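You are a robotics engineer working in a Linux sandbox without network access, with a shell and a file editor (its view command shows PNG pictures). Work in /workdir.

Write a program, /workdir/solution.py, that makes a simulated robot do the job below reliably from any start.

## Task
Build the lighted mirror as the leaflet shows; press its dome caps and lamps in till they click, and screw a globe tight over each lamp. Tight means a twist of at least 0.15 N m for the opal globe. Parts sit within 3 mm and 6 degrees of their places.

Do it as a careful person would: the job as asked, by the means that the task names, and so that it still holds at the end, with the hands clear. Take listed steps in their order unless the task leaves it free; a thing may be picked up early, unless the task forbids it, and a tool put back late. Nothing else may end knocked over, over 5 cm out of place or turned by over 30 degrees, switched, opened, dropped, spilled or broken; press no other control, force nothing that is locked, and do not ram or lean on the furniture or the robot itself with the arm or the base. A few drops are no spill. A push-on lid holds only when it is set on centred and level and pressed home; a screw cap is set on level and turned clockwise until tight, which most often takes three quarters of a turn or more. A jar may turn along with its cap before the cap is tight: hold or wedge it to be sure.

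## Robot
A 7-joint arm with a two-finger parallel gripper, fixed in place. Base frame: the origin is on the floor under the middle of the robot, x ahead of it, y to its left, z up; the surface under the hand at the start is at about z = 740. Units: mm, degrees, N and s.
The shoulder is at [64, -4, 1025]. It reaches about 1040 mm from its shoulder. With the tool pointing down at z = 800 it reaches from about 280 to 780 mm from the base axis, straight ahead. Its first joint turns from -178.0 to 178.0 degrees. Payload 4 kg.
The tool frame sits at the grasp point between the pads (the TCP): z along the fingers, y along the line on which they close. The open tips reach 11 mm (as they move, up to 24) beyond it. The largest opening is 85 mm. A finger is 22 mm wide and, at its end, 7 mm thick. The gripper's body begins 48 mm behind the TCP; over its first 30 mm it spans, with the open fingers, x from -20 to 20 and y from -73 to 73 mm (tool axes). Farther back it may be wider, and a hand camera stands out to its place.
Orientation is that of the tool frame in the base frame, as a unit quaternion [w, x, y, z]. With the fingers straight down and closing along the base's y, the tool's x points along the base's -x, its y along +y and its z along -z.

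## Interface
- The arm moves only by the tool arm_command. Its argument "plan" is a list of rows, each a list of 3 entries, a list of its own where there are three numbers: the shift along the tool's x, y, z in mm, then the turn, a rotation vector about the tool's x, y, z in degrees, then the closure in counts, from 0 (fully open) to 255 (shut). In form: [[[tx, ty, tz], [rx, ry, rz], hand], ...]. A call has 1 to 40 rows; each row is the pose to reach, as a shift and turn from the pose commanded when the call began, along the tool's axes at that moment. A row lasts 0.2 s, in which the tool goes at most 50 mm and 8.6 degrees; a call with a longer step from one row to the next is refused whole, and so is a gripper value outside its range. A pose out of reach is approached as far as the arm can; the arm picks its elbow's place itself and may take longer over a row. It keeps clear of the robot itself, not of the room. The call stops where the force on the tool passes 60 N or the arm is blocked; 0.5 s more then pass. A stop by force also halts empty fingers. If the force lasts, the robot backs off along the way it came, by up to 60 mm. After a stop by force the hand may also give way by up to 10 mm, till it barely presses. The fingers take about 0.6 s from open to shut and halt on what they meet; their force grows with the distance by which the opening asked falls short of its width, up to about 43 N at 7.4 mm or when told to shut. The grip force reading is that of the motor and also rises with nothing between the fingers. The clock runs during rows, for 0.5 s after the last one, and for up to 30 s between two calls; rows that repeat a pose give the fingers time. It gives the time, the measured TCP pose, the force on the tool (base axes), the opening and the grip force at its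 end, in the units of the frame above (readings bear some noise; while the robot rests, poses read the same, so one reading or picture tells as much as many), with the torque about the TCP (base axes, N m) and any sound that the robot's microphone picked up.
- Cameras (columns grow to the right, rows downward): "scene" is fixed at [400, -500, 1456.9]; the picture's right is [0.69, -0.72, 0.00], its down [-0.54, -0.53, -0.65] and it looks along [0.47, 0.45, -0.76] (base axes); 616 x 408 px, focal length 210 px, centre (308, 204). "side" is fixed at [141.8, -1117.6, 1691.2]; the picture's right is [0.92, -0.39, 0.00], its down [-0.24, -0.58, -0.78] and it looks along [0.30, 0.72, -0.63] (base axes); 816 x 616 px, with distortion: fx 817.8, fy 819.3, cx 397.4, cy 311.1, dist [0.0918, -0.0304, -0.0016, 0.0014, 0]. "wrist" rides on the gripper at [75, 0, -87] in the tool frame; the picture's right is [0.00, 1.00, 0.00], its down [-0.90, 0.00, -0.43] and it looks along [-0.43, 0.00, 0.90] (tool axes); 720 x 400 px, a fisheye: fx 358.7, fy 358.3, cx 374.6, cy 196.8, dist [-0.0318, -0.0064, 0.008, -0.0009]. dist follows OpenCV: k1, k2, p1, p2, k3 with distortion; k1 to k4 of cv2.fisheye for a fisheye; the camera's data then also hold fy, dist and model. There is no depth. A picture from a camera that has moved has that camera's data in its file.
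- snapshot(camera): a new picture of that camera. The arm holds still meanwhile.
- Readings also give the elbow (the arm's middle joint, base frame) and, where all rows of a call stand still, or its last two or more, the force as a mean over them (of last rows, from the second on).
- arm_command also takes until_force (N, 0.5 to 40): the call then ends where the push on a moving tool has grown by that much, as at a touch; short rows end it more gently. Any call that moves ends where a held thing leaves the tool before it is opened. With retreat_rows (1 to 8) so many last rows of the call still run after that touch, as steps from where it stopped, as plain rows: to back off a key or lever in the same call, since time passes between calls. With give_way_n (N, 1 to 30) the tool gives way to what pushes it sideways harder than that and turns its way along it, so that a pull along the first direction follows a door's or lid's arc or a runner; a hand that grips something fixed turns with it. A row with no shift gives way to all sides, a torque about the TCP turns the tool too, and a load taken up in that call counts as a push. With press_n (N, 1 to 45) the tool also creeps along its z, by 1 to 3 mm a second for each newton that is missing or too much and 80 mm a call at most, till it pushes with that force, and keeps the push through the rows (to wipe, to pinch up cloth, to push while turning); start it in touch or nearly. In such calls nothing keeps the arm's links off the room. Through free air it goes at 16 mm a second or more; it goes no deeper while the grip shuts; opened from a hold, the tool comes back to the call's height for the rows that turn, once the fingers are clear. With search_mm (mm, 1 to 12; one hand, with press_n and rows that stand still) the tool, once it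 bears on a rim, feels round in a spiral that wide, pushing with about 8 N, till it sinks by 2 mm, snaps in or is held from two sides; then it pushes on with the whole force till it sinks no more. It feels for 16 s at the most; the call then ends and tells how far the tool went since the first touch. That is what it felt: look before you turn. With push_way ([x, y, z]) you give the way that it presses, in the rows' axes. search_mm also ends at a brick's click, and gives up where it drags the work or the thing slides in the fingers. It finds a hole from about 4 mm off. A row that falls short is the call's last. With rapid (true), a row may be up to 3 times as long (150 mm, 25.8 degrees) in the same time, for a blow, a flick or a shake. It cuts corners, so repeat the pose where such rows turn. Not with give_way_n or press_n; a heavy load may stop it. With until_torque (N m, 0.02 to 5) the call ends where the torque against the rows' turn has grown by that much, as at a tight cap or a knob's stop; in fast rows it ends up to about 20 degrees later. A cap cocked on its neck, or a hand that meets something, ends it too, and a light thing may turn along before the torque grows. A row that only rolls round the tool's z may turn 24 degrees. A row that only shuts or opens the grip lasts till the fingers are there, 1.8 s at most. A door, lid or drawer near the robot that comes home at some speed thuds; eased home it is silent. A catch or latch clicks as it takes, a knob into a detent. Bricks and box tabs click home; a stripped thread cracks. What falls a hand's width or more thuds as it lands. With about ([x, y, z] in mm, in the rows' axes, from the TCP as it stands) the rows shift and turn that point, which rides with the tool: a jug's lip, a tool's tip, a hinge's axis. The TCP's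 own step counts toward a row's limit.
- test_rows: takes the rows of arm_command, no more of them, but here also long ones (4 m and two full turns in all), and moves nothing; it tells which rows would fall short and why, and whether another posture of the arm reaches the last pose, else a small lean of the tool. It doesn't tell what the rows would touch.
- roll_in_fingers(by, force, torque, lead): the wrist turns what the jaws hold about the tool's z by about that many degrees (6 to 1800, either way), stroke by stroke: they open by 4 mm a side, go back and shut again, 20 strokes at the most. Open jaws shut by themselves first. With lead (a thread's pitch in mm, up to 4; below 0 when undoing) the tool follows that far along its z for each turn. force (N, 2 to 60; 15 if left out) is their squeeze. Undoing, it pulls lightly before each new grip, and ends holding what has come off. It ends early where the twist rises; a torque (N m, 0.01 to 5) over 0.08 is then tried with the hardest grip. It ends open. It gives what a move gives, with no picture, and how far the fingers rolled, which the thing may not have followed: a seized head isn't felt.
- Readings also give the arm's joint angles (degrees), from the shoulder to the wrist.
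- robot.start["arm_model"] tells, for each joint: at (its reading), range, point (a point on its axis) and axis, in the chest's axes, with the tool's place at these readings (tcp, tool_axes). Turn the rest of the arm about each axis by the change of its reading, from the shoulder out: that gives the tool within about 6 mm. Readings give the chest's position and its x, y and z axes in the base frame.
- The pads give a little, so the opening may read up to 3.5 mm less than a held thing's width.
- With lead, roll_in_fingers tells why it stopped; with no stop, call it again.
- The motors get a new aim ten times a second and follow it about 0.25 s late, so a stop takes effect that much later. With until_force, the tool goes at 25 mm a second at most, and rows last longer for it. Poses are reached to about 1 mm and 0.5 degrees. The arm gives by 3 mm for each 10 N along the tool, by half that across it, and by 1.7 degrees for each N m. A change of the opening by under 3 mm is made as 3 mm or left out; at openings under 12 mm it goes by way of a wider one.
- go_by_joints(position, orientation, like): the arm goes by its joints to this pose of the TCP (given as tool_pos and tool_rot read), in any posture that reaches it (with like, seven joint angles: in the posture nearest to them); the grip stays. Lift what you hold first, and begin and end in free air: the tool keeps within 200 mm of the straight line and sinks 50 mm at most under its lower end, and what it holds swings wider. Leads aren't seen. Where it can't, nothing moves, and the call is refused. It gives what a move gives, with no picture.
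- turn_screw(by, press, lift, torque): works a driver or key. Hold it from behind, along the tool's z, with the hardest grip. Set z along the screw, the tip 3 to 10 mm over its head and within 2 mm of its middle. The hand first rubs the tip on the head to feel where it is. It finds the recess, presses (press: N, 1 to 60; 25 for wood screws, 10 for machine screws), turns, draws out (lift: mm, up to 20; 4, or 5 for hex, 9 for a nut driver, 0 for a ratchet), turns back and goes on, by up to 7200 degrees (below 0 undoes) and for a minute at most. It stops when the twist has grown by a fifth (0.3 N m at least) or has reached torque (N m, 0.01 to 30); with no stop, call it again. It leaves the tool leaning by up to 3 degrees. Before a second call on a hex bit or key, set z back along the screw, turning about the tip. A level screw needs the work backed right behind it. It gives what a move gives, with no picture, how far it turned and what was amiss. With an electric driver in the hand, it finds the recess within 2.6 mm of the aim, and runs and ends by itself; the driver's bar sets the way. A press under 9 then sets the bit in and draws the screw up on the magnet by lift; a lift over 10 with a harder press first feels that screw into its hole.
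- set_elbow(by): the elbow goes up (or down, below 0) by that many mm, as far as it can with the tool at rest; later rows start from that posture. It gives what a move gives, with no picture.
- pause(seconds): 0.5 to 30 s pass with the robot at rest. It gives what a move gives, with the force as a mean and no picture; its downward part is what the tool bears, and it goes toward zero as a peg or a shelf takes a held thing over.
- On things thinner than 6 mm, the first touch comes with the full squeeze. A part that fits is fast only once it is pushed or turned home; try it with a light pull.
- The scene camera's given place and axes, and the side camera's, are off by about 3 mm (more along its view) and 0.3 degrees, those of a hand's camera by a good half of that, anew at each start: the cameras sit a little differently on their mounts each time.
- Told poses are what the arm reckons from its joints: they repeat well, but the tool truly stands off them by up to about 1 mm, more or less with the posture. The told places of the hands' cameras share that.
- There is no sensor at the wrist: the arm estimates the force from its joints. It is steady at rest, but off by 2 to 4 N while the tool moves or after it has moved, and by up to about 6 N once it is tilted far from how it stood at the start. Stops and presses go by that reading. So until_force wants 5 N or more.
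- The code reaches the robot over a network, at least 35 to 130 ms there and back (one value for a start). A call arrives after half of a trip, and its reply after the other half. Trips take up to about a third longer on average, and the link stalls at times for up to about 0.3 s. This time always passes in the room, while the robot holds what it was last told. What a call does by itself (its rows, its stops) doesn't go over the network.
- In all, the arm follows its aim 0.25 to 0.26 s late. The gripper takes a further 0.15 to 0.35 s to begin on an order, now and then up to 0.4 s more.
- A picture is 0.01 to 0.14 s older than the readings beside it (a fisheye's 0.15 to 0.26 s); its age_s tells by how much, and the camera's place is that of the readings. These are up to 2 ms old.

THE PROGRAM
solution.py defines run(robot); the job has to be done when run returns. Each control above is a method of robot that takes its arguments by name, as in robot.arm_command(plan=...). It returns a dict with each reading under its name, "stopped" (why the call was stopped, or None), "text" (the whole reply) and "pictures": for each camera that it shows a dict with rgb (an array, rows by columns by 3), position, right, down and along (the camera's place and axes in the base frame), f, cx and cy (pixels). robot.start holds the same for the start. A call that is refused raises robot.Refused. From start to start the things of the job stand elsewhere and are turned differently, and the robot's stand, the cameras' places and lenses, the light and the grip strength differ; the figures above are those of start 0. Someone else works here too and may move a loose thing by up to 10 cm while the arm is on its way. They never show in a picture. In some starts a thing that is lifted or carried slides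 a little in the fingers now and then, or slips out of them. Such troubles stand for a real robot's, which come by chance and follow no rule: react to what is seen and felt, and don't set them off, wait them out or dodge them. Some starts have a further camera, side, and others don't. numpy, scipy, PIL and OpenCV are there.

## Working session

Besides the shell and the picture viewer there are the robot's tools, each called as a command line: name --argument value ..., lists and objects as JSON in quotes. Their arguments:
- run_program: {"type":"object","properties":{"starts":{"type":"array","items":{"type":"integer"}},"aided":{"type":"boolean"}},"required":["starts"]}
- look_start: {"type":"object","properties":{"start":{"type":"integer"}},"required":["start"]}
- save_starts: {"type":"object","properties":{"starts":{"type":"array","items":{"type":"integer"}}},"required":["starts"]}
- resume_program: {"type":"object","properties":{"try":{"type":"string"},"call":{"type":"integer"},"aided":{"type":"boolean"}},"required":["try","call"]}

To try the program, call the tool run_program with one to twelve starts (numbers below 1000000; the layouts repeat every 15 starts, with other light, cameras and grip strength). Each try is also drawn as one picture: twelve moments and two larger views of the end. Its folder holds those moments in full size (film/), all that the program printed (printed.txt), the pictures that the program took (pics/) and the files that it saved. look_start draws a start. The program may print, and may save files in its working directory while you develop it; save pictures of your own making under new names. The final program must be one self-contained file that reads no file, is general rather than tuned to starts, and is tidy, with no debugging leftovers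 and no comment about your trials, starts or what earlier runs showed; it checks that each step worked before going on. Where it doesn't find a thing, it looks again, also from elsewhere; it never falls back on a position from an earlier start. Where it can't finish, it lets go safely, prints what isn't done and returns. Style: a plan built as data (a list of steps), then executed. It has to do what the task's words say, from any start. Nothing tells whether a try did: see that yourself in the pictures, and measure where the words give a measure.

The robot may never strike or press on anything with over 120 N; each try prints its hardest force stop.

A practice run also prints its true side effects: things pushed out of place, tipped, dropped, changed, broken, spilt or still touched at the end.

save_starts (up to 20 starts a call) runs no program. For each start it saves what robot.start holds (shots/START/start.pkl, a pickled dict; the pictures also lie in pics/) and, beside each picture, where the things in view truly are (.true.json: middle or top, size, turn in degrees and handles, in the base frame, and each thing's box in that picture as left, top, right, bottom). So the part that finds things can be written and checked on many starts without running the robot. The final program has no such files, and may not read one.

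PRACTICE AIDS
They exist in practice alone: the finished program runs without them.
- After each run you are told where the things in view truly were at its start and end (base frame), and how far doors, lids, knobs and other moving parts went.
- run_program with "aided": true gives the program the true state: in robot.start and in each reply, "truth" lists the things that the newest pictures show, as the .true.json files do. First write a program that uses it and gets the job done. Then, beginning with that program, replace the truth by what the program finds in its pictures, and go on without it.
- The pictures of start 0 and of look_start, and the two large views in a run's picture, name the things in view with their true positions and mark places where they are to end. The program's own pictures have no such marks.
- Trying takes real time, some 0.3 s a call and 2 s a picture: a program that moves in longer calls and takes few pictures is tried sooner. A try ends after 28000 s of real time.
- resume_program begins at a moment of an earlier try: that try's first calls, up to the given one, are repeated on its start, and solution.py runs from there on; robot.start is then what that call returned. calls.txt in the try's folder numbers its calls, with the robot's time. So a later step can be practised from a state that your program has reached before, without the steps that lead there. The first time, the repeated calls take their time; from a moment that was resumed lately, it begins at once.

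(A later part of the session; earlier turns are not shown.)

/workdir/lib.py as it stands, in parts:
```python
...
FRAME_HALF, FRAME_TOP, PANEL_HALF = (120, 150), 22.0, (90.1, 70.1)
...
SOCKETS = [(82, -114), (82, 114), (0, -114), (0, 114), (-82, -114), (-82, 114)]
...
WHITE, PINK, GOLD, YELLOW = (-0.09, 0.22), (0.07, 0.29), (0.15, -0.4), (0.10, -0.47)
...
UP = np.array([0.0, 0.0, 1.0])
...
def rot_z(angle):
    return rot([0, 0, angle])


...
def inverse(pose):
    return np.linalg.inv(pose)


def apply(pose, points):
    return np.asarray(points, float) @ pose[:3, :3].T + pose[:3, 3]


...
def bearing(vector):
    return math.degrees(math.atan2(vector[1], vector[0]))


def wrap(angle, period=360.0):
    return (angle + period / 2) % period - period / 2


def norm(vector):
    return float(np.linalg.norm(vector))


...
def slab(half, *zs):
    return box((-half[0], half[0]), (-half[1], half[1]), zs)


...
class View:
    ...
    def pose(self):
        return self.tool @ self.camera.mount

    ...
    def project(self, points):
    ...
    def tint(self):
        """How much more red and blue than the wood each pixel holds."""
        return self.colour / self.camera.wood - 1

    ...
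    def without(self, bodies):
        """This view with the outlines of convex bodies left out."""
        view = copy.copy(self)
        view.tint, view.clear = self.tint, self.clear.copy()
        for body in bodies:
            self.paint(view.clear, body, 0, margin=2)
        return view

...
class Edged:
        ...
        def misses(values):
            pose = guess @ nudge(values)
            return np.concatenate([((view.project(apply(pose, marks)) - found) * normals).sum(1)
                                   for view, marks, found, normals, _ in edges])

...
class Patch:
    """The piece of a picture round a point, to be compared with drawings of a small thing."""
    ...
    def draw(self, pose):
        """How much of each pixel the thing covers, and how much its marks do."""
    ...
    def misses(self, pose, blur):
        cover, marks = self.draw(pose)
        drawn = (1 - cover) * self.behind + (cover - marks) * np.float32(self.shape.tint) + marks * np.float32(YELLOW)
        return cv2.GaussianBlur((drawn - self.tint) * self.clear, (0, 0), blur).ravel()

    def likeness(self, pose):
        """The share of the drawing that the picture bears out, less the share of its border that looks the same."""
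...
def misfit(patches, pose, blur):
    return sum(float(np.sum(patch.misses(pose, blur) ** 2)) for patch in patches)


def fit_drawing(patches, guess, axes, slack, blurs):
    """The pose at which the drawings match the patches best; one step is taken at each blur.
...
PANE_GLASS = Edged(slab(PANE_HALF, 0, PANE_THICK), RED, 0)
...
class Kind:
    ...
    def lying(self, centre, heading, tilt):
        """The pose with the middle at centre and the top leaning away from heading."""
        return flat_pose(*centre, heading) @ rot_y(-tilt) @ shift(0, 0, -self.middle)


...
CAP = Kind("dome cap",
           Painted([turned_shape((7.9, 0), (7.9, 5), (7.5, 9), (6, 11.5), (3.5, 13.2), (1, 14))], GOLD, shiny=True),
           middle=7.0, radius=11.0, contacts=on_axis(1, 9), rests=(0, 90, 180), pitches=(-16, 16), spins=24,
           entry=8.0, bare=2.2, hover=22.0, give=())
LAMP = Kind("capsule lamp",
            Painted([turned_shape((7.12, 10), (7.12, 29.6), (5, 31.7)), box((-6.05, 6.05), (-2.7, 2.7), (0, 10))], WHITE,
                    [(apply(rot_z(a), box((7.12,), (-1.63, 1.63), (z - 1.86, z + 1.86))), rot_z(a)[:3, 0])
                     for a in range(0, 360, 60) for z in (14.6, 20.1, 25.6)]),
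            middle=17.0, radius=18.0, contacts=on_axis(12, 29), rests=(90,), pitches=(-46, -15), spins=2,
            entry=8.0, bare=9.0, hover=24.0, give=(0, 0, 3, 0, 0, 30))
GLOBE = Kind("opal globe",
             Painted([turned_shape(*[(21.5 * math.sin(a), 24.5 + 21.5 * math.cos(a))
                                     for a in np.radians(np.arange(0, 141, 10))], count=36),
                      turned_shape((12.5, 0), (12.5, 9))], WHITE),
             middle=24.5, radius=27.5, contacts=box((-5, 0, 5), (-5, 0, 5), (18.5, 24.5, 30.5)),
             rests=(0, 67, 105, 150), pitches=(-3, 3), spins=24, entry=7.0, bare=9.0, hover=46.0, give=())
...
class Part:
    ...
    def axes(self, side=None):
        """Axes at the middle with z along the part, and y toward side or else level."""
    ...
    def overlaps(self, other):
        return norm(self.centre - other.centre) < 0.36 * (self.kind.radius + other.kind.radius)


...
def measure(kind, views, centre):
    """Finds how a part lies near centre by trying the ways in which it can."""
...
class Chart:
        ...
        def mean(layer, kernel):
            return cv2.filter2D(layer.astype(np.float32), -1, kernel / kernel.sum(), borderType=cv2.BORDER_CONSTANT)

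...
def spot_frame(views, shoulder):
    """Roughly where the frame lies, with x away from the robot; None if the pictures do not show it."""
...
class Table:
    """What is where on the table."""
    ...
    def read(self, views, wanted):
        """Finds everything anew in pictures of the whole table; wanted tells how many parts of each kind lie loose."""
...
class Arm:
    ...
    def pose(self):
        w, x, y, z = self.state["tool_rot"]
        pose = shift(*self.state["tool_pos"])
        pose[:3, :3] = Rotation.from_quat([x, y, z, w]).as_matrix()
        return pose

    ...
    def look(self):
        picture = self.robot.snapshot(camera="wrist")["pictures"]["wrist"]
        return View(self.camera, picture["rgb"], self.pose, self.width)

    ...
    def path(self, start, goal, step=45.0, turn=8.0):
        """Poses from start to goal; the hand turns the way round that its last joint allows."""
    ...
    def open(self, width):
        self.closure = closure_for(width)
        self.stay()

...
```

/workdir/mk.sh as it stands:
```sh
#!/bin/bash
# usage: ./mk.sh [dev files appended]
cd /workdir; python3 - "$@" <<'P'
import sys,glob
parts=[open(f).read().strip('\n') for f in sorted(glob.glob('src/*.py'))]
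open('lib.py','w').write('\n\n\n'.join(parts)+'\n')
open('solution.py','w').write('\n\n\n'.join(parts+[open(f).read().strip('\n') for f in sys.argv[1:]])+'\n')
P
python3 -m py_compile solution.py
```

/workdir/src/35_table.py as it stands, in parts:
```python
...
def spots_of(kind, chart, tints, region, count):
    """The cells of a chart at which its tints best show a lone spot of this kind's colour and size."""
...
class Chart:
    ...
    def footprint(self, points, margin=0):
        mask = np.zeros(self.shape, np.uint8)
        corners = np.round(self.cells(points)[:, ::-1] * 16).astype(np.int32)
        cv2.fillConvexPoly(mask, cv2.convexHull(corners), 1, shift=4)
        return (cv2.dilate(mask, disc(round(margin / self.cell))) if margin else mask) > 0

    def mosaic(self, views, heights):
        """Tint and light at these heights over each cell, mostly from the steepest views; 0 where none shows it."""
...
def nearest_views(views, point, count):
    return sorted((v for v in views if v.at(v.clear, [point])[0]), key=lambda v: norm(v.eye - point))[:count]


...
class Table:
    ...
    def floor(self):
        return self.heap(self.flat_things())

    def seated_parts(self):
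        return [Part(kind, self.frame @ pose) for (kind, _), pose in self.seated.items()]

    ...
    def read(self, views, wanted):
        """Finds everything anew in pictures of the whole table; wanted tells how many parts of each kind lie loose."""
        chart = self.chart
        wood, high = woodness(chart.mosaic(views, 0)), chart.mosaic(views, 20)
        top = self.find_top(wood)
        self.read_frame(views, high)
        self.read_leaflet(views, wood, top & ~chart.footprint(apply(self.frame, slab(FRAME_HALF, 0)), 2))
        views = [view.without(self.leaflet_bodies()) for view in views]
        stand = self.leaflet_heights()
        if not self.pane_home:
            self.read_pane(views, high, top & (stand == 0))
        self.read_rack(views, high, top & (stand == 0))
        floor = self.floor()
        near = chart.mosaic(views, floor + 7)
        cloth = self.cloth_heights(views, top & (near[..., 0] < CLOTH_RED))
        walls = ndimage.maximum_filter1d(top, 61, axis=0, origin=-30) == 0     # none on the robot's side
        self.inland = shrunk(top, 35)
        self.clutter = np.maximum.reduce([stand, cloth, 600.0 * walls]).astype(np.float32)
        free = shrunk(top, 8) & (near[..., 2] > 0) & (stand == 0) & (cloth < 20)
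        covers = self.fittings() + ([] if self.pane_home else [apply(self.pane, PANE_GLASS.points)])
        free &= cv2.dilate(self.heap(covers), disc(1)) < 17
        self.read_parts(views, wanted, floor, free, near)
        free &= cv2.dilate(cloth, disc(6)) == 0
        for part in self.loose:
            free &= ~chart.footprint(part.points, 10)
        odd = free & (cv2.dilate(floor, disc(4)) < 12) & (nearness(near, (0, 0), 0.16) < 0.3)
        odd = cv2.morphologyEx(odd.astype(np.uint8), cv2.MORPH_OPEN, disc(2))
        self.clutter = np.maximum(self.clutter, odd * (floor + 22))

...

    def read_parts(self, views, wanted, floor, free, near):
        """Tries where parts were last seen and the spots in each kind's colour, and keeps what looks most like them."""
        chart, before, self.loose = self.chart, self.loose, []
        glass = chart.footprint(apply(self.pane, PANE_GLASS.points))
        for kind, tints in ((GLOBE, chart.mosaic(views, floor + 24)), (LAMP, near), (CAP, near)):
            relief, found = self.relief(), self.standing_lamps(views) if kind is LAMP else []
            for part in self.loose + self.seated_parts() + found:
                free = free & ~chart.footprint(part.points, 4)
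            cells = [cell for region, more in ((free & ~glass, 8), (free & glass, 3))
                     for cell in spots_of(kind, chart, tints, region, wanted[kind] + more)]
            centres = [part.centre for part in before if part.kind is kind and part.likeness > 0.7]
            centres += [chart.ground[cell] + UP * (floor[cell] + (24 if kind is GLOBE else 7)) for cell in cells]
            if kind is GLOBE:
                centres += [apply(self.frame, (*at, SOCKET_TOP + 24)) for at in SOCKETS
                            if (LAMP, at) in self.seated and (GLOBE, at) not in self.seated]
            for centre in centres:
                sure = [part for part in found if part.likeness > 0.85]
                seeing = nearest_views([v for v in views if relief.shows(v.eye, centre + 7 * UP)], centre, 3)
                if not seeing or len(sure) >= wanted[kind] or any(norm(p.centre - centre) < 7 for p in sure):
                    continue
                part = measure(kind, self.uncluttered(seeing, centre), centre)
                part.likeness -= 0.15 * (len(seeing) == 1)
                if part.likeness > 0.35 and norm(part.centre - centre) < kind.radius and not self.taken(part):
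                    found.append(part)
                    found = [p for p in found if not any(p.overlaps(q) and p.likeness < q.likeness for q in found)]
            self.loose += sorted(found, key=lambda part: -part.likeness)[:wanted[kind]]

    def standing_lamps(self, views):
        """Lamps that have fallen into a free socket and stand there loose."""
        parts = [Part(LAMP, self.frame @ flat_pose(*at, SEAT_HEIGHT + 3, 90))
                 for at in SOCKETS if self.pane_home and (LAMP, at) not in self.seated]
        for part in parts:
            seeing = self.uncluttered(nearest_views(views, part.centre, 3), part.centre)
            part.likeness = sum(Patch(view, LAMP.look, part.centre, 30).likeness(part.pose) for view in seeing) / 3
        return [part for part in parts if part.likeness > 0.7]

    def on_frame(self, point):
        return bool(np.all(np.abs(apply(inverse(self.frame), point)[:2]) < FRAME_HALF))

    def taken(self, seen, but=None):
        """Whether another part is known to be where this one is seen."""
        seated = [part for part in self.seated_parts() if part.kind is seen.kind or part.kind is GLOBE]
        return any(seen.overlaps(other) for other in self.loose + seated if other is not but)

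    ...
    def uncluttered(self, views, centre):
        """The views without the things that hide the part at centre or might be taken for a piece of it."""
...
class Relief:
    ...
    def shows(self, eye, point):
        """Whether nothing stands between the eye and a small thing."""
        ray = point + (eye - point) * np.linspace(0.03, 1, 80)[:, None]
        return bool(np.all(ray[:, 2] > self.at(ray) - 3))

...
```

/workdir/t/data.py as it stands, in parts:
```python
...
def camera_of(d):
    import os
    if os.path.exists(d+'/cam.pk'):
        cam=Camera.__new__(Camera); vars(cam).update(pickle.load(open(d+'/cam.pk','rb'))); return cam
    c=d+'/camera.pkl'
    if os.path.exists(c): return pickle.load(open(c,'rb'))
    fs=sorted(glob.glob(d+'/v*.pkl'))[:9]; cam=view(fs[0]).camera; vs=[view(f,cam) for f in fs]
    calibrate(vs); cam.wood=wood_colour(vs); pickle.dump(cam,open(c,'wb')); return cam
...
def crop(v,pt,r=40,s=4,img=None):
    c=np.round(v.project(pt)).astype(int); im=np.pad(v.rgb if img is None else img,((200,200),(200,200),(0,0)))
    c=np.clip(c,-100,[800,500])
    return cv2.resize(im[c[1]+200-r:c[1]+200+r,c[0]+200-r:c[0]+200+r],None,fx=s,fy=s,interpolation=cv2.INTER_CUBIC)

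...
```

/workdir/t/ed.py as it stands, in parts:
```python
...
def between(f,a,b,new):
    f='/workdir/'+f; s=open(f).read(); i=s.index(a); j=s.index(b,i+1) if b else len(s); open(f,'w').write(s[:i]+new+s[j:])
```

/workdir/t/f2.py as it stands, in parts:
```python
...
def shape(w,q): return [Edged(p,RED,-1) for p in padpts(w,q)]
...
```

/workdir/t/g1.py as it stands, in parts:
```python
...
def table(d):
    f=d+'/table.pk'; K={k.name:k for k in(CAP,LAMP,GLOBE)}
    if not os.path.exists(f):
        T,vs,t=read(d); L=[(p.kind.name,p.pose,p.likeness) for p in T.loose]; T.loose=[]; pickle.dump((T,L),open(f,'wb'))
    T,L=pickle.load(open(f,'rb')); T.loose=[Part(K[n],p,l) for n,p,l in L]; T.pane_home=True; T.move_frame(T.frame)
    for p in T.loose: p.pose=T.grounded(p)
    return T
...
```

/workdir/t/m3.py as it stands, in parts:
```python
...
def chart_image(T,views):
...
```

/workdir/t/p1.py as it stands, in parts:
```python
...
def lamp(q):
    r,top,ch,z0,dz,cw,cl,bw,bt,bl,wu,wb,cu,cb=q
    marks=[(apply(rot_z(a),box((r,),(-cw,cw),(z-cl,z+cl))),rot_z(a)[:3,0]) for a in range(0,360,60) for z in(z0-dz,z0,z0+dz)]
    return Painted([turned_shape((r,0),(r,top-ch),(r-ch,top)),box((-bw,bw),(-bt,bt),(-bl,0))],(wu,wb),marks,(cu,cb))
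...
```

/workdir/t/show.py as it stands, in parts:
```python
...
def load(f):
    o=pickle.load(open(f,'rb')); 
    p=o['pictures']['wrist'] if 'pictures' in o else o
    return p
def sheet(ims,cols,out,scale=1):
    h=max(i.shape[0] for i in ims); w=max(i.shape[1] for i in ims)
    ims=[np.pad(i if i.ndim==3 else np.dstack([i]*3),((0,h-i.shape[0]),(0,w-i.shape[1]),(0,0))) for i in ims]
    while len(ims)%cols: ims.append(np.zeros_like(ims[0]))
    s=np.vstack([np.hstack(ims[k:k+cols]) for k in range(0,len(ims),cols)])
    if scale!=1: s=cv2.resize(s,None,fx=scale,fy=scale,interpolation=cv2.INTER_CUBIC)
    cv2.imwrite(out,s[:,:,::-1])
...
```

View /workdir/v/a.png

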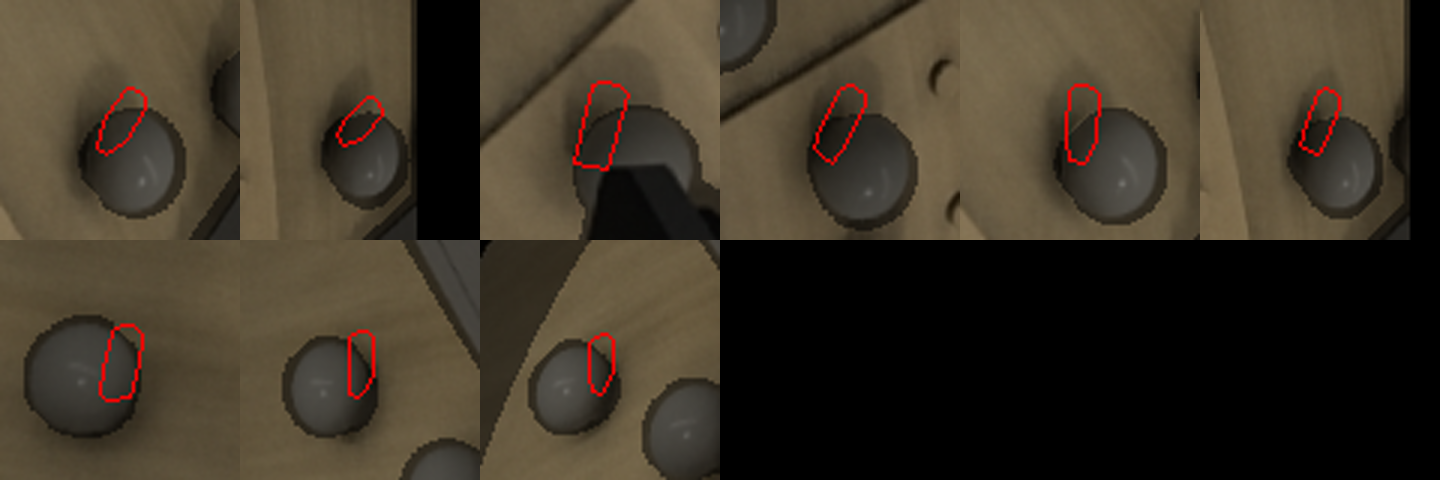

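```bash
cd /workdir && cat > /tmp/e4.py <<'E'
import sys; sys.path.insert(0,'/workdir')
from t.ed import *
between('src/35_table.py','    def read_parts(','    def standing_lamps(','''    def read_parts(self, views, wanted, free):
        """Tries where parts were last seen and the spots in each kind's colour, and keeps what looks most like them."""
        before, self.loose = self.loose, []
        for kind in (kind for kind in (GLOBE, LAMP, CAP) if wanted[kind]):
            relief, found = self.relief(), self.standing_lamps(views) if kind is LAMP else []
            for part in self.loose + self.seated_parts() + found:
                free = free & ~self.chart.footprint(part.points, 4)
            centres = [part.centre for part in before if part.kind is kind and part.likeness > 0.7]
            for centre in centres + self.likely_places(kind, views, free, wanted[kind]):
                sure = [part for part in found if part.likeness > 0.85]
                seeing = nearest_views([v for v in views if relief.shows(v.eye, centre + 7 * UP)], centre, 3)
                if not seeing or len(sure) >= wanted[kind] or any(norm(p.centre - centre) < 7 for p in sure):
                    continue
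                part = measure(kind, self.uncluttered(seeing, centre), centre)
                part.likeness -= 0.15 * (len(seeing) == 1)
                if part.likeness > 0.35 and norm(part.centre - centre) < kind.radius + 4 and not self.taken(part):
                    found.append(part)
                    found = [p for p in found if not any(p.overlaps(q) and p.likeness < q.likeness for q in found)]
            self.loose += sorted(found, key=lambda part: -part.likeness)[:wanted[kind]]

    def likely_places(self, kind, views, free, count):
        """Where the middles of loose parts of this kind may be: on the table, on the frame, or over a lamp."""
        chart, heights = self.chart, self.floor() + (24 if kind is GLOBE else 7)
        views = [view.without(part.points for part in self.loose + self.seated_parts() if part.kind is GLOBE)
                 for view in views]
        frame = chart.footprint(apply(self.frame, slab(FRAME_HALF, 0)))
        cells = spots_of(kind, chart, chart.mosaic(views, heights), free & ~frame, count + 8)
        if self.pane_home and kind is not CAP:
            views = [view.on_frame(apply(self.pane, PANE_GLASS.points)) for view in views]
        cells += spots_of(kind, chart, chart.mosaic(views, heights), free & frame, count + 3)
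        return [chart.ground[cell] + UP * heights[cell] for cell in cells] + [
            apply(self.frame, (*at, SOCKET_TOP + 24)) for at in SOCKETS
            if kind is GLOBE and (LAMP, at) in self.seated and (GLOBE, at) not in self.seated]

''')
sub('src/35_table.py','self.read_parts(views, wanted, floor, free, near)','self.read_parts(views, wanted, free)')
E
python3 /tmp/e4.py && ./mk.sh && (timeout 560 python3 -m t.m14 021_start40,-1 021_start40,-3 021_start40,-2 021_start37,-2 021_start33,-2 > /tmp/o1 2>&1 & timeout 560 python3 -m t.m14 021_start30,-1 021_start35,-1 021_start41,-1 021_start43,-1 021_start43,-2 > /tmp/o2 2>&1; wait; cat /tmp/o1 /tmp/o2)
```

```text
021_start40,-1 [array([-32.,  45.,  33.]), array([-41.,  17.,  51.])]
   try [-31.  49.  33.] 3 -> [-30.  46.  38.] 0.95 t86
   try [-41.  17.  51.] 3 -> [-39.  16.  54.] 0.93 t93
   [([-30.0, 46.0, 38.0], 0.95), ([-39.0, 16.0, 54.0], 0.93)]
021_start40,-3 [array([-32.,  45.,  33.]), array([-41.,  17.,  51.])]
   try [-31.  49.  33.] 3 -> [-30.  45.  34.] 0.87 t84
   try [-41.  21.  51.] 3 -> [-39.  16.  56.] 0.91 t94
   [([-39.0, 16.0, 56.0], 0.91), ([-30.0, 45.0, 34.0], 0.87)]
021_start40,-2 [array([-32.,  45.,  33.]), array([-41.,  17.,  51.])]
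   try [-31.  49.  33.] 3 -> [-31.  46.  35.] 0.90 t86
   try [-39.  13.  51.] 3 -> [-39.  17.  58.] 0.92 t94
   [([-39.0, 17.0, 58.0], 0.92), ([-31.0, 46.0, 35.0], 0.9)]
021_start37,-2 [array([50., 72., 33.])]
   try [49. 76. 33.] 3 -> [50. 74. 35.] 0.99 t89
   [([50.0, 74.0, 35.0], 0.99)]
021_start33,-2 [array([ 4., 56., 33.])]
   try [ 7. 60. 33.] 3 -> [ 4. 57. 36.] 0.98 t94
   [([4.0, 57.0, 36.0], 0.98)]
021_start30,-1 [array([ -5., -36.,  50.])]
   try [ -5. -36.  50.] 3 -> [ -5. -37.  53.] 0.97 t0
   [([-5.0, -37.0, 53.0], 0.97)]
021_start35,-1 [array([60., -3., 50.])]
   try [61. -2. 50.] 3 -> [60. -3. 54.] 0.95 t0
   [([60.0, -3.0, 54.0], 0.95)]
021_start41,-1 [array([12., -3., 50.])]
   try [12. -4. 50.] 3 -> [12. -3. 53.] 0.94 t0
   [([12.0, -3.0, 53.0], 0.94)]
021_start43,-1 [array([-20., -40.,  48.])]
   try [-22. -40.  50.] 3 -> [-20. -39.  53.] 0.97 t60
   [([-20.0, -39.0, 53.0], 0.97)]
021_start43,-2 [array([-20., -40.,  48.])]
   try [-22. -40.  50.] 3 -> [-20. -40.  52.] 0.78 t0
   try [ -84. -113.   58.] 3 -> [ -86. -115.   40.] 0.18 t1
   [([-20.0, -40.0, 52.0], 0.78)]
```

```bash
cd /workdir && cat > t/m15.py <<'E'
from t.g1 import *
for d in sys.argv[1:]:
    old=table(d); T,vs,t=read(d)
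    s=[]
    for k in (CAP,LAMP,GLOBE):
        ps=[p for p in T.loose if p.kind is k]
        s.append('%d min %.2f d %.0f'%(len(ps),min(p.likeness for p in ps),max(min(norm(p.centre-q.centre) for q in old.loose if q.kind is k) for p in ps)))
    print(d,'%.0fs'%t,*s,sep=' | ',flush=True)
E
(timeout 570 python3 -m t.m15 runs/016_start{1,2,3,4,6,8,10,11} > /tmp/o1 2>&1 & timeout 570 python3 -m t.m15 runs/016_start{12,13,14} runs/021_start{30,35,37,39} > /tmp/o2 2>&1; wait; cat /tmp/o1 /tmp/o2)
```

```text
runs/016_start1 | 26s | 4 min 0.98 d 2 | 6 min 0.86 d 2 | 6 min 0.98 d 4
runs/016_start2 | 35s | 4 min 0.93 d 1 | 6 min 0.66 d 2 | 6 min 0.96 d 4
runs/016_start3 | 36s | 4 min 0.99 d 1 | 6 min 0.83 d 2 | 6 min 0.99 d 4
runs/016_start4 | 27s | 4 min 0.99 d 2 | 6 min 0.87 d 2 | 6 min 0.98 d 4
runs/016_start6 | 35s | 4 min 0.97 d 2 | 6 min 0.78 d 1 | 6 min 0.98 d 3
runs/016_start8 | 26s | 4 min 0.98 d 1 | 6 min 0.89 d 1 | 6 min 0.99 d 3
runs/016_start10 | 36s | 4 min 0.97 d 2 | 6 min 0.78 d 2 | 6 min 0.97 d 3
runs/016_start11 | 27s | 4 min 0.99 d 1 | 6 min 0.88 d 2 | 6 min 0.97 d 4
runs/016_start12 | 26s | 4 min 1.00 d 1 | 6 min 0.87 d 2 | 6 min 0.98 d 3
runs/016_start13 | 30s | 4 min 1.00 d 2 | 6 min 0.64 d 49 | 6 min 0.93 d 4
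runs/016_start14 | 26s | 4 min 0.97 d 1 | 6 min 0.89 d 1 | 6 min 0.97 d 4
runs/021_start30 | 27s | 4 min 1.00 d 1 | 6 min 0.90 d 2 | 6 min 0.99 d 4
runs/021_start35 | 37s | 4 min 0.96 d 2 | 6 min 0.69 d 18 | 6 min 0.97 d 4
runs/021_start37 | 35s | 4 min 0.87 d 4 | 6 min 0.70 d 23 | 6 min 0.99 d 3
runs/021_start39 | 36s | 4 min 0.96 d 1 | 6 min 0.84 d 1 | 6 min 0.98 d 4
```

```bash
cd /workdir && cat > t/m16.py <<'E'
from t.g1 import *
ims=[]
for d in sys.argv[1:]:
    old=table(d); T,vs,t=read(d); I=inverse(T.frame); tr=[t for v in vs for t in v.truth or [] if 'lamp' in t['name']]
    print(d)
    for n,S in (('old',old),('new',T)):
        print(' ',n,[(apply(I,p.centre).round().astype(int).tolist(),round(float(p.likeness),2),round(min([norm(t['centre']-p.centre) for t in tr]+[99]))) for p in S.loose if p.kind is LAMP])
    im=chart_image(T,vs); ims.append(im[250:850,100:700])
sheet(ims,3,'v/a.png')
E
timeout 500 python3 -m t.m16 runs/016_start13 runs/021_start35 runs/021_start37
```

```text
runs/016_start13
  old [([193, 410, 8], 0.96, 2), ([-113, 285, 7], 0.96, 2), ([104, 402, 15], 0.95, 1), ([104, 160, 10], 0.92, 4), ([266, 286, 7], 0.91, 1), ([100, -521, 7], 0.78, 99)]
  new [([193, 410, 9], 0.96, 2), ([-113, 285, 8], 0.96, 3), ([104, 402, 16], 0.95, 2), ([266, 286, 9], 0.91, 2), ([104, 160, 6], 0.79, 2), ([-65, 285, 17], 0.64, 10)]
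runs/021_start35
  old [([-151, 392, 7], 0.92, 3), ([-141, 231, 13], 0.92, 2), ([161, 334, 8], 0.9, 1), ([-145, 282, 7], 0.88, 1), ([81, 237, 15], 0.88, 2), ([182, 250, 8], 0.76, 87)]
  new [([-151, 392, 9], 0.92, 3), ([-141, 231, 12], 0.92, 2), ([161, 334, 9], 0.9, 3), ([-145, 282, 10], 0.88, 3), ([81, 237, 17], 0.88, 3), ([95, 226, 16], 0.69, 16)]
runs/021_start37
  old [([-70, 444, 8], 0.83, 2), ([188, 270, 9], 0.82, 3), ([184, 339, 7], 0.82, 2), ([-127, 288, 8], 0.81, 2), ([80, 313, 15], 0.78, 3), ([-42, -718, 7], 0.78, 99)]
  new [([-70, 444, 8], 0.83, 2), ([188, 270, 7], 0.82, 3), ([184, 339, 9], 0.82, 2), ([-127, 288, 8], 0.81, 2), ([81, 314, 15], 0.78, 2), ([103, 319, 17], 0.7, 19)]
```

View /workdir/v/a.png

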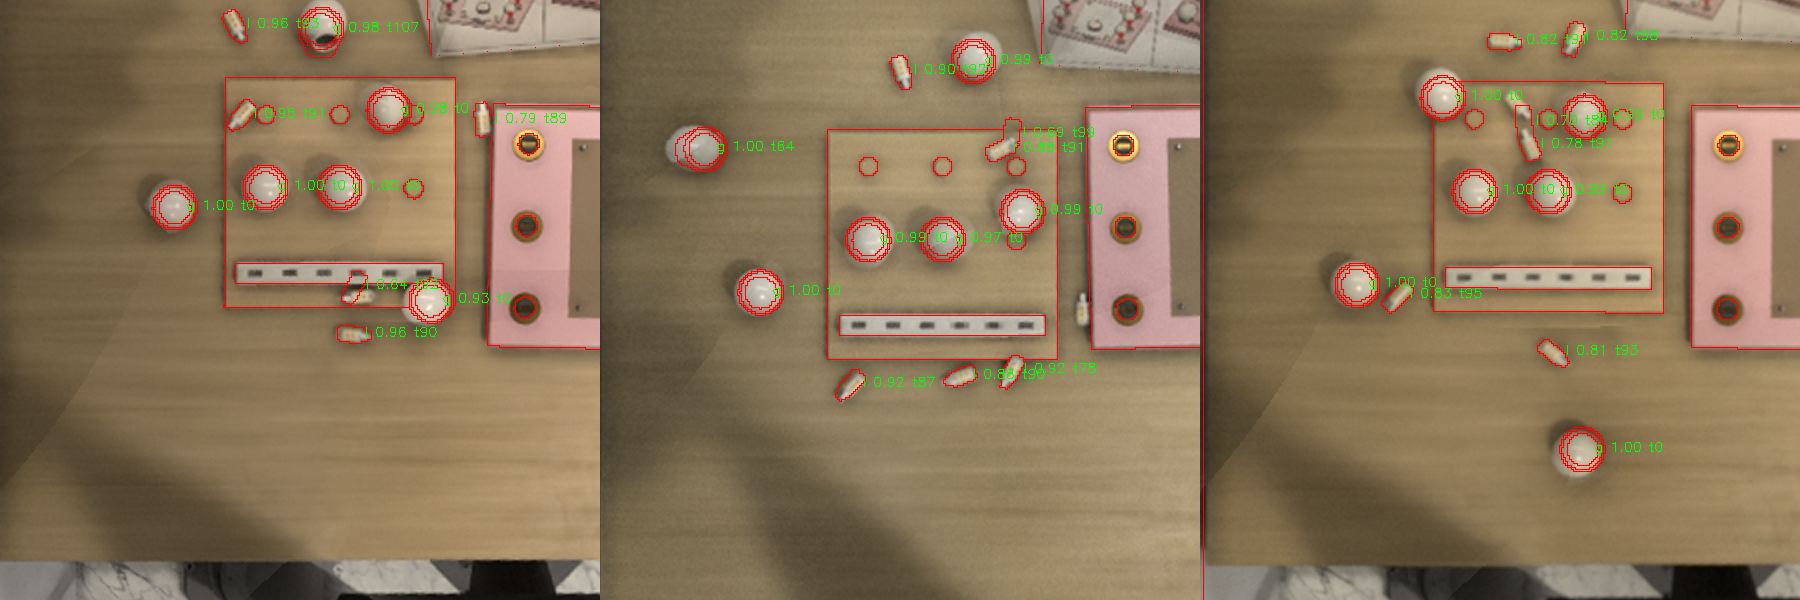

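```bash
cd /workdir && cat > /tmp/e5.py <<'E'
import sys; sys.path.insert(0,'/workdir')
from t.ed import *
between('src/25_fitting.py','    def likeness(self, pose):','def misfit(','''    def likeness(self, pose):
        """The share of the drawing that the picture bears out, less the share of its border that looks the same.

        Where the thing and its marks blend to the wood's colour, nothing is borne out or belied.
        """
        cover, marks = self.draw(pose)
        limit, clear = 0.07 + 0.25 * abs(self.shape.tint[1]), self.clear[..., 0] > 0
        blend = cv2.GaussianBlur((1 - marks) * np.float32(self.shape.tint) + marks * np.float32(YELLOW), (0, 0), 0.7)
        telling = (cover[..., 0] > 0.8) & (np.linalg.norm(blend, axis=-1) > limit)
        inside, touched = telling & clear, cover[..., 0] > 0.02
        border = clear & ~touched & ndimage.binary_dilation(touched, iterations=3)
        fits = np.linalg.norm(self.misses(pose, 0.7).reshape(self.size, self.size, 2), axis=-1) < limit
        same = np.linalg.norm(self.tint - self.shape.tint, axis=-1) < limit
        area = max(inside.sum(), 0.35 * telling.sum(), 30)
        return (fits & inside).sum() / area - 0.6 * (same & border).sum() / max(border.sum(), 1)


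''')
E
cp src/25_fitting.py /tmp/25_old.py; python3 /tmp/e5.py && ./mk.sh && cat > t/m17.py <<'E'
from t.g1 import *
import lib
_m=lib.measure; rec=[]
def m(kind,views,centre):
    p=_m(kind,views,centre); rec.append((p,centre,len(views))); return p
lib.measure=m
for d in sys.argv[1:]:
    rec.clear(); vs=views(d,'survey')[:12]; T=Table(spot_frame(views(d,'first')[:1],np.array([60,0,1025])) if '35' not in d else spot_frame(vs,np.array([60,0,1025]))); T.read(vs,{CAP:0,LAMP:7,GLOBE:6}); I=inverse(T.frame)
    tr=[t for v in vs for t in v.truth or [] if 'lamp' in t['name']]
    good=[];bad=[]
    for p,c,n in rec:
        if p.kind is LAMP:
            e=min(norm(t['centre']-p.centre) for t in tr); (good if e<6 else bad).append('%.2f%s'%(p.likeness,'' if e<6 or e>30 else '(%d)'%e))
    print(d,'true',sorted(good)[::-1],'false',sorted(bad)[::-1][:5],flush=True)
E
(timeout 570 python3 -m t.m17 runs/016_start{1,2,3,4,6,8,10,11} > /tmp/o1 2>&1 & timeout 570 python3 -m t.m17 runs/016_start{12,13,14} runs/021_start{30,35,37,39} > /tmp/o2 2>&1; wait; cat /tmp/o1 /tmp/o2 | tr -d "',")
```

```text
runs/016_start1 true [0.91 0.91 0.90 0.89 0.89 0.88 0.88 0.88 0.87 0.86 0.85] false [0.49 0.34 0.29 0.26 0.25]
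runs/016_start2 true [0.92 0.91 0.89 0.89 0.89 0.87 0.86 0.86] false [0.80(22) 0.77(20) 0.40 0.31 0.29]
runs/016_start3 true [0.91 0.90 0.88 0.88 0.87 0.87 0.86 0.86] false [0.49 0.46 0.42 0.30 0.28]
runs/016_start4 true [0.93 0.91 0.91 0.90 0.90 0.89 0.89 0.88 0.85] false [0.59 0.49 0.34 0.33 0.31]
runs/016_start6 true [0.89 0.88 0.87 0.87 0.87 0.84 0.84 0.83] false [0.35 0.33 0.32 0.31 0.15]
runs/016_start8 true [0.93 0.93 0.92 0.92 0.91 0.91 0.90 0.89 0.89 0.89 0.88] false [0.35 0.33 0.32 0.29 0.25]
runs/016_start10 true [0.96 0.89 0.87 0.86 0.85 0.83 0.82] false [0.81(6) 0.70(16) 0.54 0.42 0.41]
runs/016_start11 true [0.94 0.93 0.93 0.93 0.92 0.92 0.91 0.91 0.91 0.89 0.88] false [0.39 0.37 0.34 0.33 0.15]
runs/016_start12 true [0.91 0.89 0.89 0.88 0.88 0.88 0.87 0.86] false [0.54 0.36 0.31 0.29 0.25]
runs/016_start13 true [0.95 0.95 0.92 0.90 0.87 0.87] false [0.79(10) 0.35 0.30 0.27 0.25]
runs/016_start14 true [0.96 0.90 0.90 0.89 0.89 0.89 0.88 0.87 0.87 0.87 0.86] false [0.51 0.43 0.30 0.28 0.27]
runs/021_start30 true [0.94 0.93 0.92 0.90 0.90 0.90 0.90 0.89] false [0.46 0.39 0.28 0.27 0.25]
runs/021_start35 true [0.91 0.90 0.89 0.88 0.88 0.88 0.87 0.87] false [0.72(16) 0.49(12) 0.38 0.31 0.31]
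runs/021_start37 true [0.90 0.86 0.86 0.85 0.85 0.81] false [0.75(18) 0.45 0.40 0.37 0.33]
runs/021_start39 true [0.91 0.90 0.89 0.88 0.88 0.87 0.87 0.85 0.84 0.84] false [0.37 0.36 0.34 0.28 0.27]
```

```bash
cd /workdir && cat > t/w8.py <<'E'
from t.g1 import *
import lib
_m=lib.measure; rec=[]
def m(kind,views,centre):
    p=_m(kind,views,centre); rec.append((p,views,centre)); return p
lib.measure=m; ims=[]
for a in sys.argv[1:]:
    r,x,y=a.split(','); d='runs/'+r; rec.clear(); T,vs,t=read(d); I=inverse(T.frame); at=np.array([float(x),float(y)])
    near=[(p,v,c) for p,v,c in rec if p.kind is LAMP and norm(apply(I,c)[:2]-at)<30]
    tr=min([t for v in vs for t in v.truth or [] if 'lamp' in t['name']],key=lambda t:norm(apply(I,t['centre'])[:2]-at)); print(a,'true',apply(I,tr['centre']).round(),[ (apply(I,c).round(),apply(I,p.centre).round(),round(p.likeness,2),len(v)) for p,v,c in near])
    if not near:
        c=np.array(tr['centre'],float); rel=T.relief(); see=T.uncluttered(nearest_views([v for v in vs if rel.shows(v.eye,c+7*UP)],c,3),c); p=_m(LAMP,see,c); near=[(p,see,c)]; print('  forced',apply(I,p.centre).round(),p.likeness)
    for p,views,c in near[:2]:
        for v in (views*3)[:3]:
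            im=v.rgb.copy(); im[v.clear==0]//=2; im=crop(v,p.centre,30,4,im); o=np.round(v.project(p.centre))-30
            for pc in LAMP.look.pieces: cv2.polylines(im,[cv2.convexHull(((v.project(apply(p.pose,pc))-o+.5)*4).round().astype(np.int32))],True,(255,0,0))
            ims.append(im)
sheet(ims,6,'v/a.png')
E
timeout 500 python3 -m t.w8 021_start35,-85,159 016_start13,-75,285 021_start37,113,325
```

```text
021_start35,-85,159 true [-80. 157.   7.] [(array([-76., 159.,   7.]), array([-75., 168.,   5.]), 0.49, 3)]
016_start13,-75,285 true [-74. 282.  15.] [(array([-72., 285.,  15.]), array([-65., 285.,  17.]), 0.79, 3)]
021_start37,113,325 true [121. 324.  15.] [(array([116., 320.,  15.]), array([103., 319.,  17.]), 0.75, 3), (array([ 90., 316.,  15.]), array([ 81., 314.,  15.]), 0.81, 3)]
```

View /workdir/v/a.png

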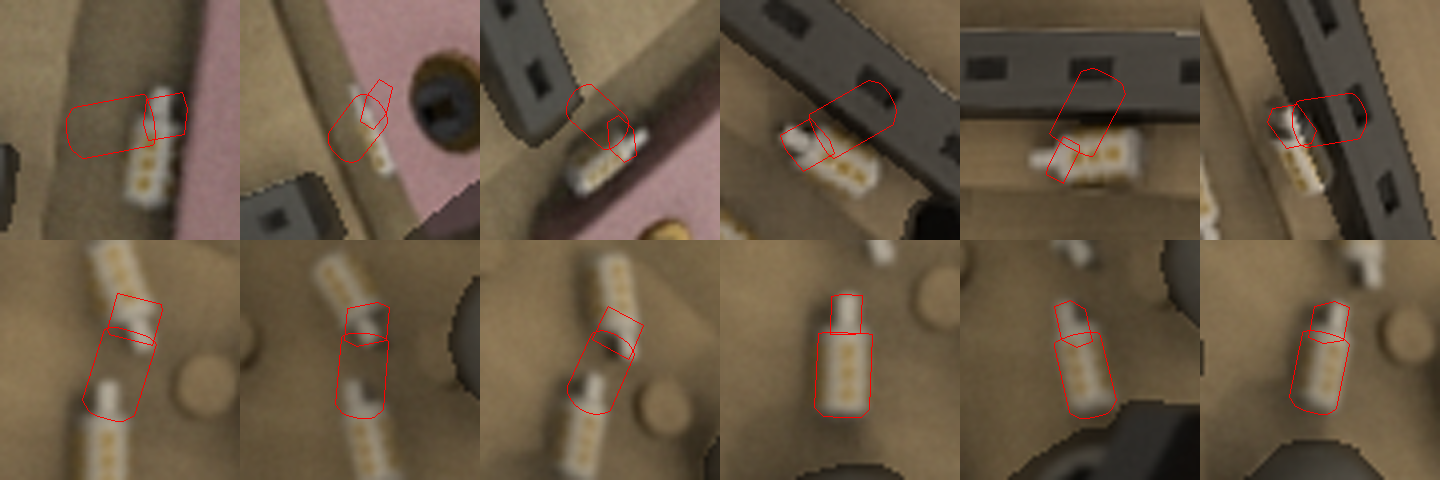

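```bash
cd /workdir && cat > t/m18.py <<'E'
# collects the lamp candidates of first surveys near true lamps
from t.g1 import *
import lib
_m=lib.measure; rec=[]
def m(kind,views,centre):
    p=_m(kind,views,centre); rec.append((p,views,centre)); return p
lib.measure=m
for d in sys.argv[1:]:
    rec.clear(); T,vs,t=read(d); tr=[t for v in vs for t in v.truth or [] if 'lamp' in t['name']]; out=[]
    for p,views,c in rec:
        t=min(tr,key=lambda t:norm(t['centre']-c))
        if p.kind is LAMP and norm(t['centre']-c)<16:
            out.append(([(v.name,v.clear) for v in views],c,np.array(t['centre'],float),t['yaw']))
    pickle.dump(out,open(d+'/lampc.pk','wb')); print(d,len(out),flush=True)
E
(timeout 570 python3 -m t.m18 runs/016_start{1,2,3,4,6,8,10,11} > /tmp/o1 2>&1 & timeout 570 python3 -m t.m18 runs/016_start{12,13,14} runs/021_start{30,35,37,39} > /tmp/o2 2>&1; wait; cat /tmp/o1 /tmp/o2 | tr '\n' ' ')
cat > t/m19.py <<'E'
from t.g1 import *
import glob
def cases():
    for f in sorted(glob.glob('runs/*/lampc.pk')):
        d=os.path.dirname(f); cam=camera_of(d)
        for vv,c,tc,yaw in pickle.load(open(f,'rb')):
            vs=[]
            for n,cl in vv: v=view(n,cam); v.light; v.clear=cl; vs.append(v)
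            yield d,vs,c,tc,yaw
if __name__=='__main__':
  n=0;t0=time.time()
  for d,vs,c,tc,yaw in cases():
    p=measure(LAMP,vs,c); n+=1; e=norm(p.centre-tc); dy=abs(wrap(bearing(p.pose[:3,2])-yaw,180))
    if e>5.5 or dy>15:
        P=[Patch(v,LAMP.look,c,30) for v in vs]
        g=[LAMP.lying(tc+UP*2,yaw+f,90)@rot_z(r) for f in (0,180) for r in (0,30,60,90)]
        g=[fit_drawing(P,q,Part(LAMP,q).axes(),(2,2,2,5,3,20),(1.5,1.2,.7)) for q in g]; q=min(g,key=lambda q:misfit(P,q,.7))
        print(d,'err %.0f yaw %.0f like %.2f'%(e,dy,p.likeness),'misfit found %.2f true %.2f'%(misfit(P,p.pose,.7),misfit(P,q,.7)),'blur4 %.2f %.2f'%(misfit(P,p.pose,4),misfit(P,q,4)),flush=True)
  print(n,time.time()-t0)
E

```

```text
runs/016_start1 8 runs/016_start2 9 runs/016_start3 6 runs/016_start4 6 runs/016_start6 8 runs/016_start8 6 runs/016_start10 9 runs/016_start11 6 runs/016_start12 6 runs/016_start13 7 runs/016_start14 6 runs/021_start30 6 runs/021_start35 10 runs/021_start37 7 runs/021_start39 6 
```

```bash
cd /workdir && timeout 560 python3 -m t.m19
```

```text
runs/016_start1 err 1 yaw 30 like 0.88 misfit found 16.63 true 28.64 blur4 7.64 8.34
runs/016_start1 err 1 yaw 90 like 0.90 misfit found 8.75 true 39.20 blur4 4.57 9.94
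runs/016_start1 err 1 yaw 89 like 0.85 misfit found 9.52 true 37.65 blur4 4.06 10.05
runs/016_start1 err 1 yaw 88 like 0.86 misfit found 9.49 true 37.62 blur4 4.05 10.26
runs/016_start10 err 23 yaw 25 like 0.81 misfit found 19.88 true 49.73 blur4 7.75 16.58
runs/016_start10 err 1 yaw 88 like 0.96 misfit found 16.77 true 36.46 blur4 9.01 14.86
runs/016_start10 err 1 yaw 88 like 0.89 misfit found 8.82 true 28.09 blur4 4.87 8.94
runs/016_start10 err 16 yaw 16 like 0.70 misfit found 22.87 true 43.72 blur4 8.64 14.18
runs/016_start10 err 6 yaw 89 like 0.82 misfit found 13.62 true 44.79 blur4 4.97 13.90
runs/016_start10 err 1 yaw 88 like 0.86 misfit found 10.67 true 36.73 blur4 4.84 10.49
runs/016_start10 err 2 yaw 89 like 0.87 misfit found 18.82 true 42.13 blur4 10.09 13.70
runs/016_start10 err 2 yaw 87 like 0.83 misfit found 14.23 true 43.64 blur4 5.73 14.08
runs/016_start11 err 2 yaw 89 like 0.91 misfit found 7.69 true 28.26 blur4 3.60 7.82
runs/016_start11 err 3 yaw 89 like 0.93 misfit found 6.18 true 28.37 blur4 2.19 7.13
runs/016_start11 err 1 yaw 89 like 0.94 misfit found 27.34 true 59.47 blur4 19.31 26.13
runs/016_start11 err 3 yaw 90 like 0.89 misfit found 19.64 true 48.87 blur4 12.57 18.34
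runs/016_start11 err 3 yaw 89 like 0.88 misfit found 6.56 true 34.49 blur4 3.18 9.38
runs/016_start13 err 10 yaw 42 like 0.79 misfit found 14.74 true 30.44 blur4 3.92 7.24
runs/016_start13 err 2 yaw 89 like 0.90 misfit found 37.54 true 55.18 blur4 29.93 32.59
runs/016_start13 err 2 yaw 84 like 0.92 misfit found 7.08 true 37.78 blur4 2.59 9.45
runs/016_start13 err 2 yaw 88 like 0.87 misfit found 7.28 true 25.34 blur4 3.24 6.28
runs/016_start13 err 2 yaw 89 like 0.87 misfit found 6.54 true 24.48 blur4 2.38 5.38
runs/016_start14 err 2 yaw 90 like 0.89 misfit found 7.90 true 41.72 blur4 3.16 10.65
runs/016_start14 err 2 yaw 72 like 0.86 misfit found 9.31 true 36.38 blur4 4.63 9.64
runs/016_start14 err 0 yaw 89 like 0.88 misfit found 9.42 true 35.02 blur4 3.29 9.78
runs/016_start2 err 21 yaw 28 like 0.77 misfit found 34.33 true 43.82 blur4 21.59 23.10
runs/016_start3 err 2 yaw 83 like 0.86 misfit found 12.01 true 39.95 blur4 4.14 10.74
runs/016_start4 err 2 yaw 89 like 0.85 misfit found 8.46 true 34.65 blur4 3.38 10.71
runs/016_start6 err 1 yaw 88 like 0.87 misfit found 8.04 true 25.15 blur4 3.32 7.11
runs/016_start8 err 2 yaw 90 like 0.90 misfit found 8.05 true 37.99 blur4 3.45 10.10
runs/016_start8 err 2 yaw 89 like 0.89 misfit found 8.69 true 37.19 blur4 3.30 9.85
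runs/021_start30 err 2 yaw 89 like 0.90 misfit found 8.25 true 39.95 blur4 3.16 10.62
runs/021_start35 err 16 yaw 34 like 0.72 misfit found 16.11 true 41.72 blur4 3.44 10.42
runs/021_start35 err 12 yaw 21 like 0.49 misfit found 74.95 true 84.82 blur4 52.95 56.73
runs/021_start35 err 3 yaw 89 like 0.87 misfit found 9.21 true 41.83 blur4 3.11 10.96
runs/021_start37 err 2 yaw 89 like 0.86 misfit found 10.63 true 41.91 blur4 3.88 11.53
runs/021_start37 err 19 yaw 6 like 0.75 misfit found 23.96 true 29.92 blur4 7.19 10.07
runs/021_start37 err 2 yaw 90 like 0.85 misfit found 11.75 true 42.96 blur4 4.65 12.65
runs/021_start39 err 3 yaw 90 like 0.90 misfit found 13.69 true 35.73 blur4 6.90 11.44
runs/021_start39 err 1 yaw 87 like 0.91 misfit found 6.52 true 26.00 blur4 1.85 6.04
runs/021_start39 err 2 yaw 90 like 0.85 misfit found 9.39 true 33.94 blur4 4.09 8.83
106 107.21065497398376
```

```bash
cd /workdir && python3 - <<'E'
import sys; sys.path.insert(0,'/workdir')
from t.ed import *
sub('t/m19.py','if e>5.5 or dy>15:','if e>5.5:')
sub('t/m19.py','for f in (0,180) for r','for f in range(0,360,30) for r')
sub('t/m19.py',"'blur4 %.2f %.2f'","'start %.0f terr %.0f tlike %.2f'%(norm(c-tc),norm(Part(LAMP,q).centre-tc),np.mean([x.likeness(q) for x in P])),'blur4 %.2f %.2f'")
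E
timeout 560 python3 -m t.m19
```

```text
runs/016_start10 err 23 yaw 25 like 0.81 misfit found 19.88 true 21.21 start 12 terr 2 tlike 0.81 blur4 7.75 8.80
runs/016_start10 err 16 yaw 16 like 0.70 misfit found 22.87 true 20.24 start 8 terr 2 tlike 0.88 blur4 8.64 10.80
runs/016_start10 err 6 yaw 89 like 0.82 misfit found 13.62 true 15.58 start 7 terr 1 tlike 0.80 blur4 4.97 7.47
runs/016_start13 err 10 yaw 42 like 0.79 misfit found 14.74 true 9.24 start 4 terr 2 tlike 0.89 blur4 3.92 3.42
runs/016_start2 err 21 yaw 28 like 0.77 misfit found 34.33 true 35.32 start 10 terr 2 tlike 0.78 blur4 21.59 21.88
runs/021_start35 err 16 yaw 34 like 0.72 misfit found 16.11 true 9.32 start 9 terr 3 tlike 0.88 blur4 3.44 3.01
runs/021_start35 err 12 yaw 21 like 0.49 misfit found 74.95 true 75.03 start 5 terr 4 tlike 0.77 blur4 52.95 55.35
runs/021_start37 err 19 yaw 6 like 0.75 misfit found 23.96 true 22.35 start 6 terr 2 tlike 0.80 blur4 7.19 9.82
106 106.3890769481659
```

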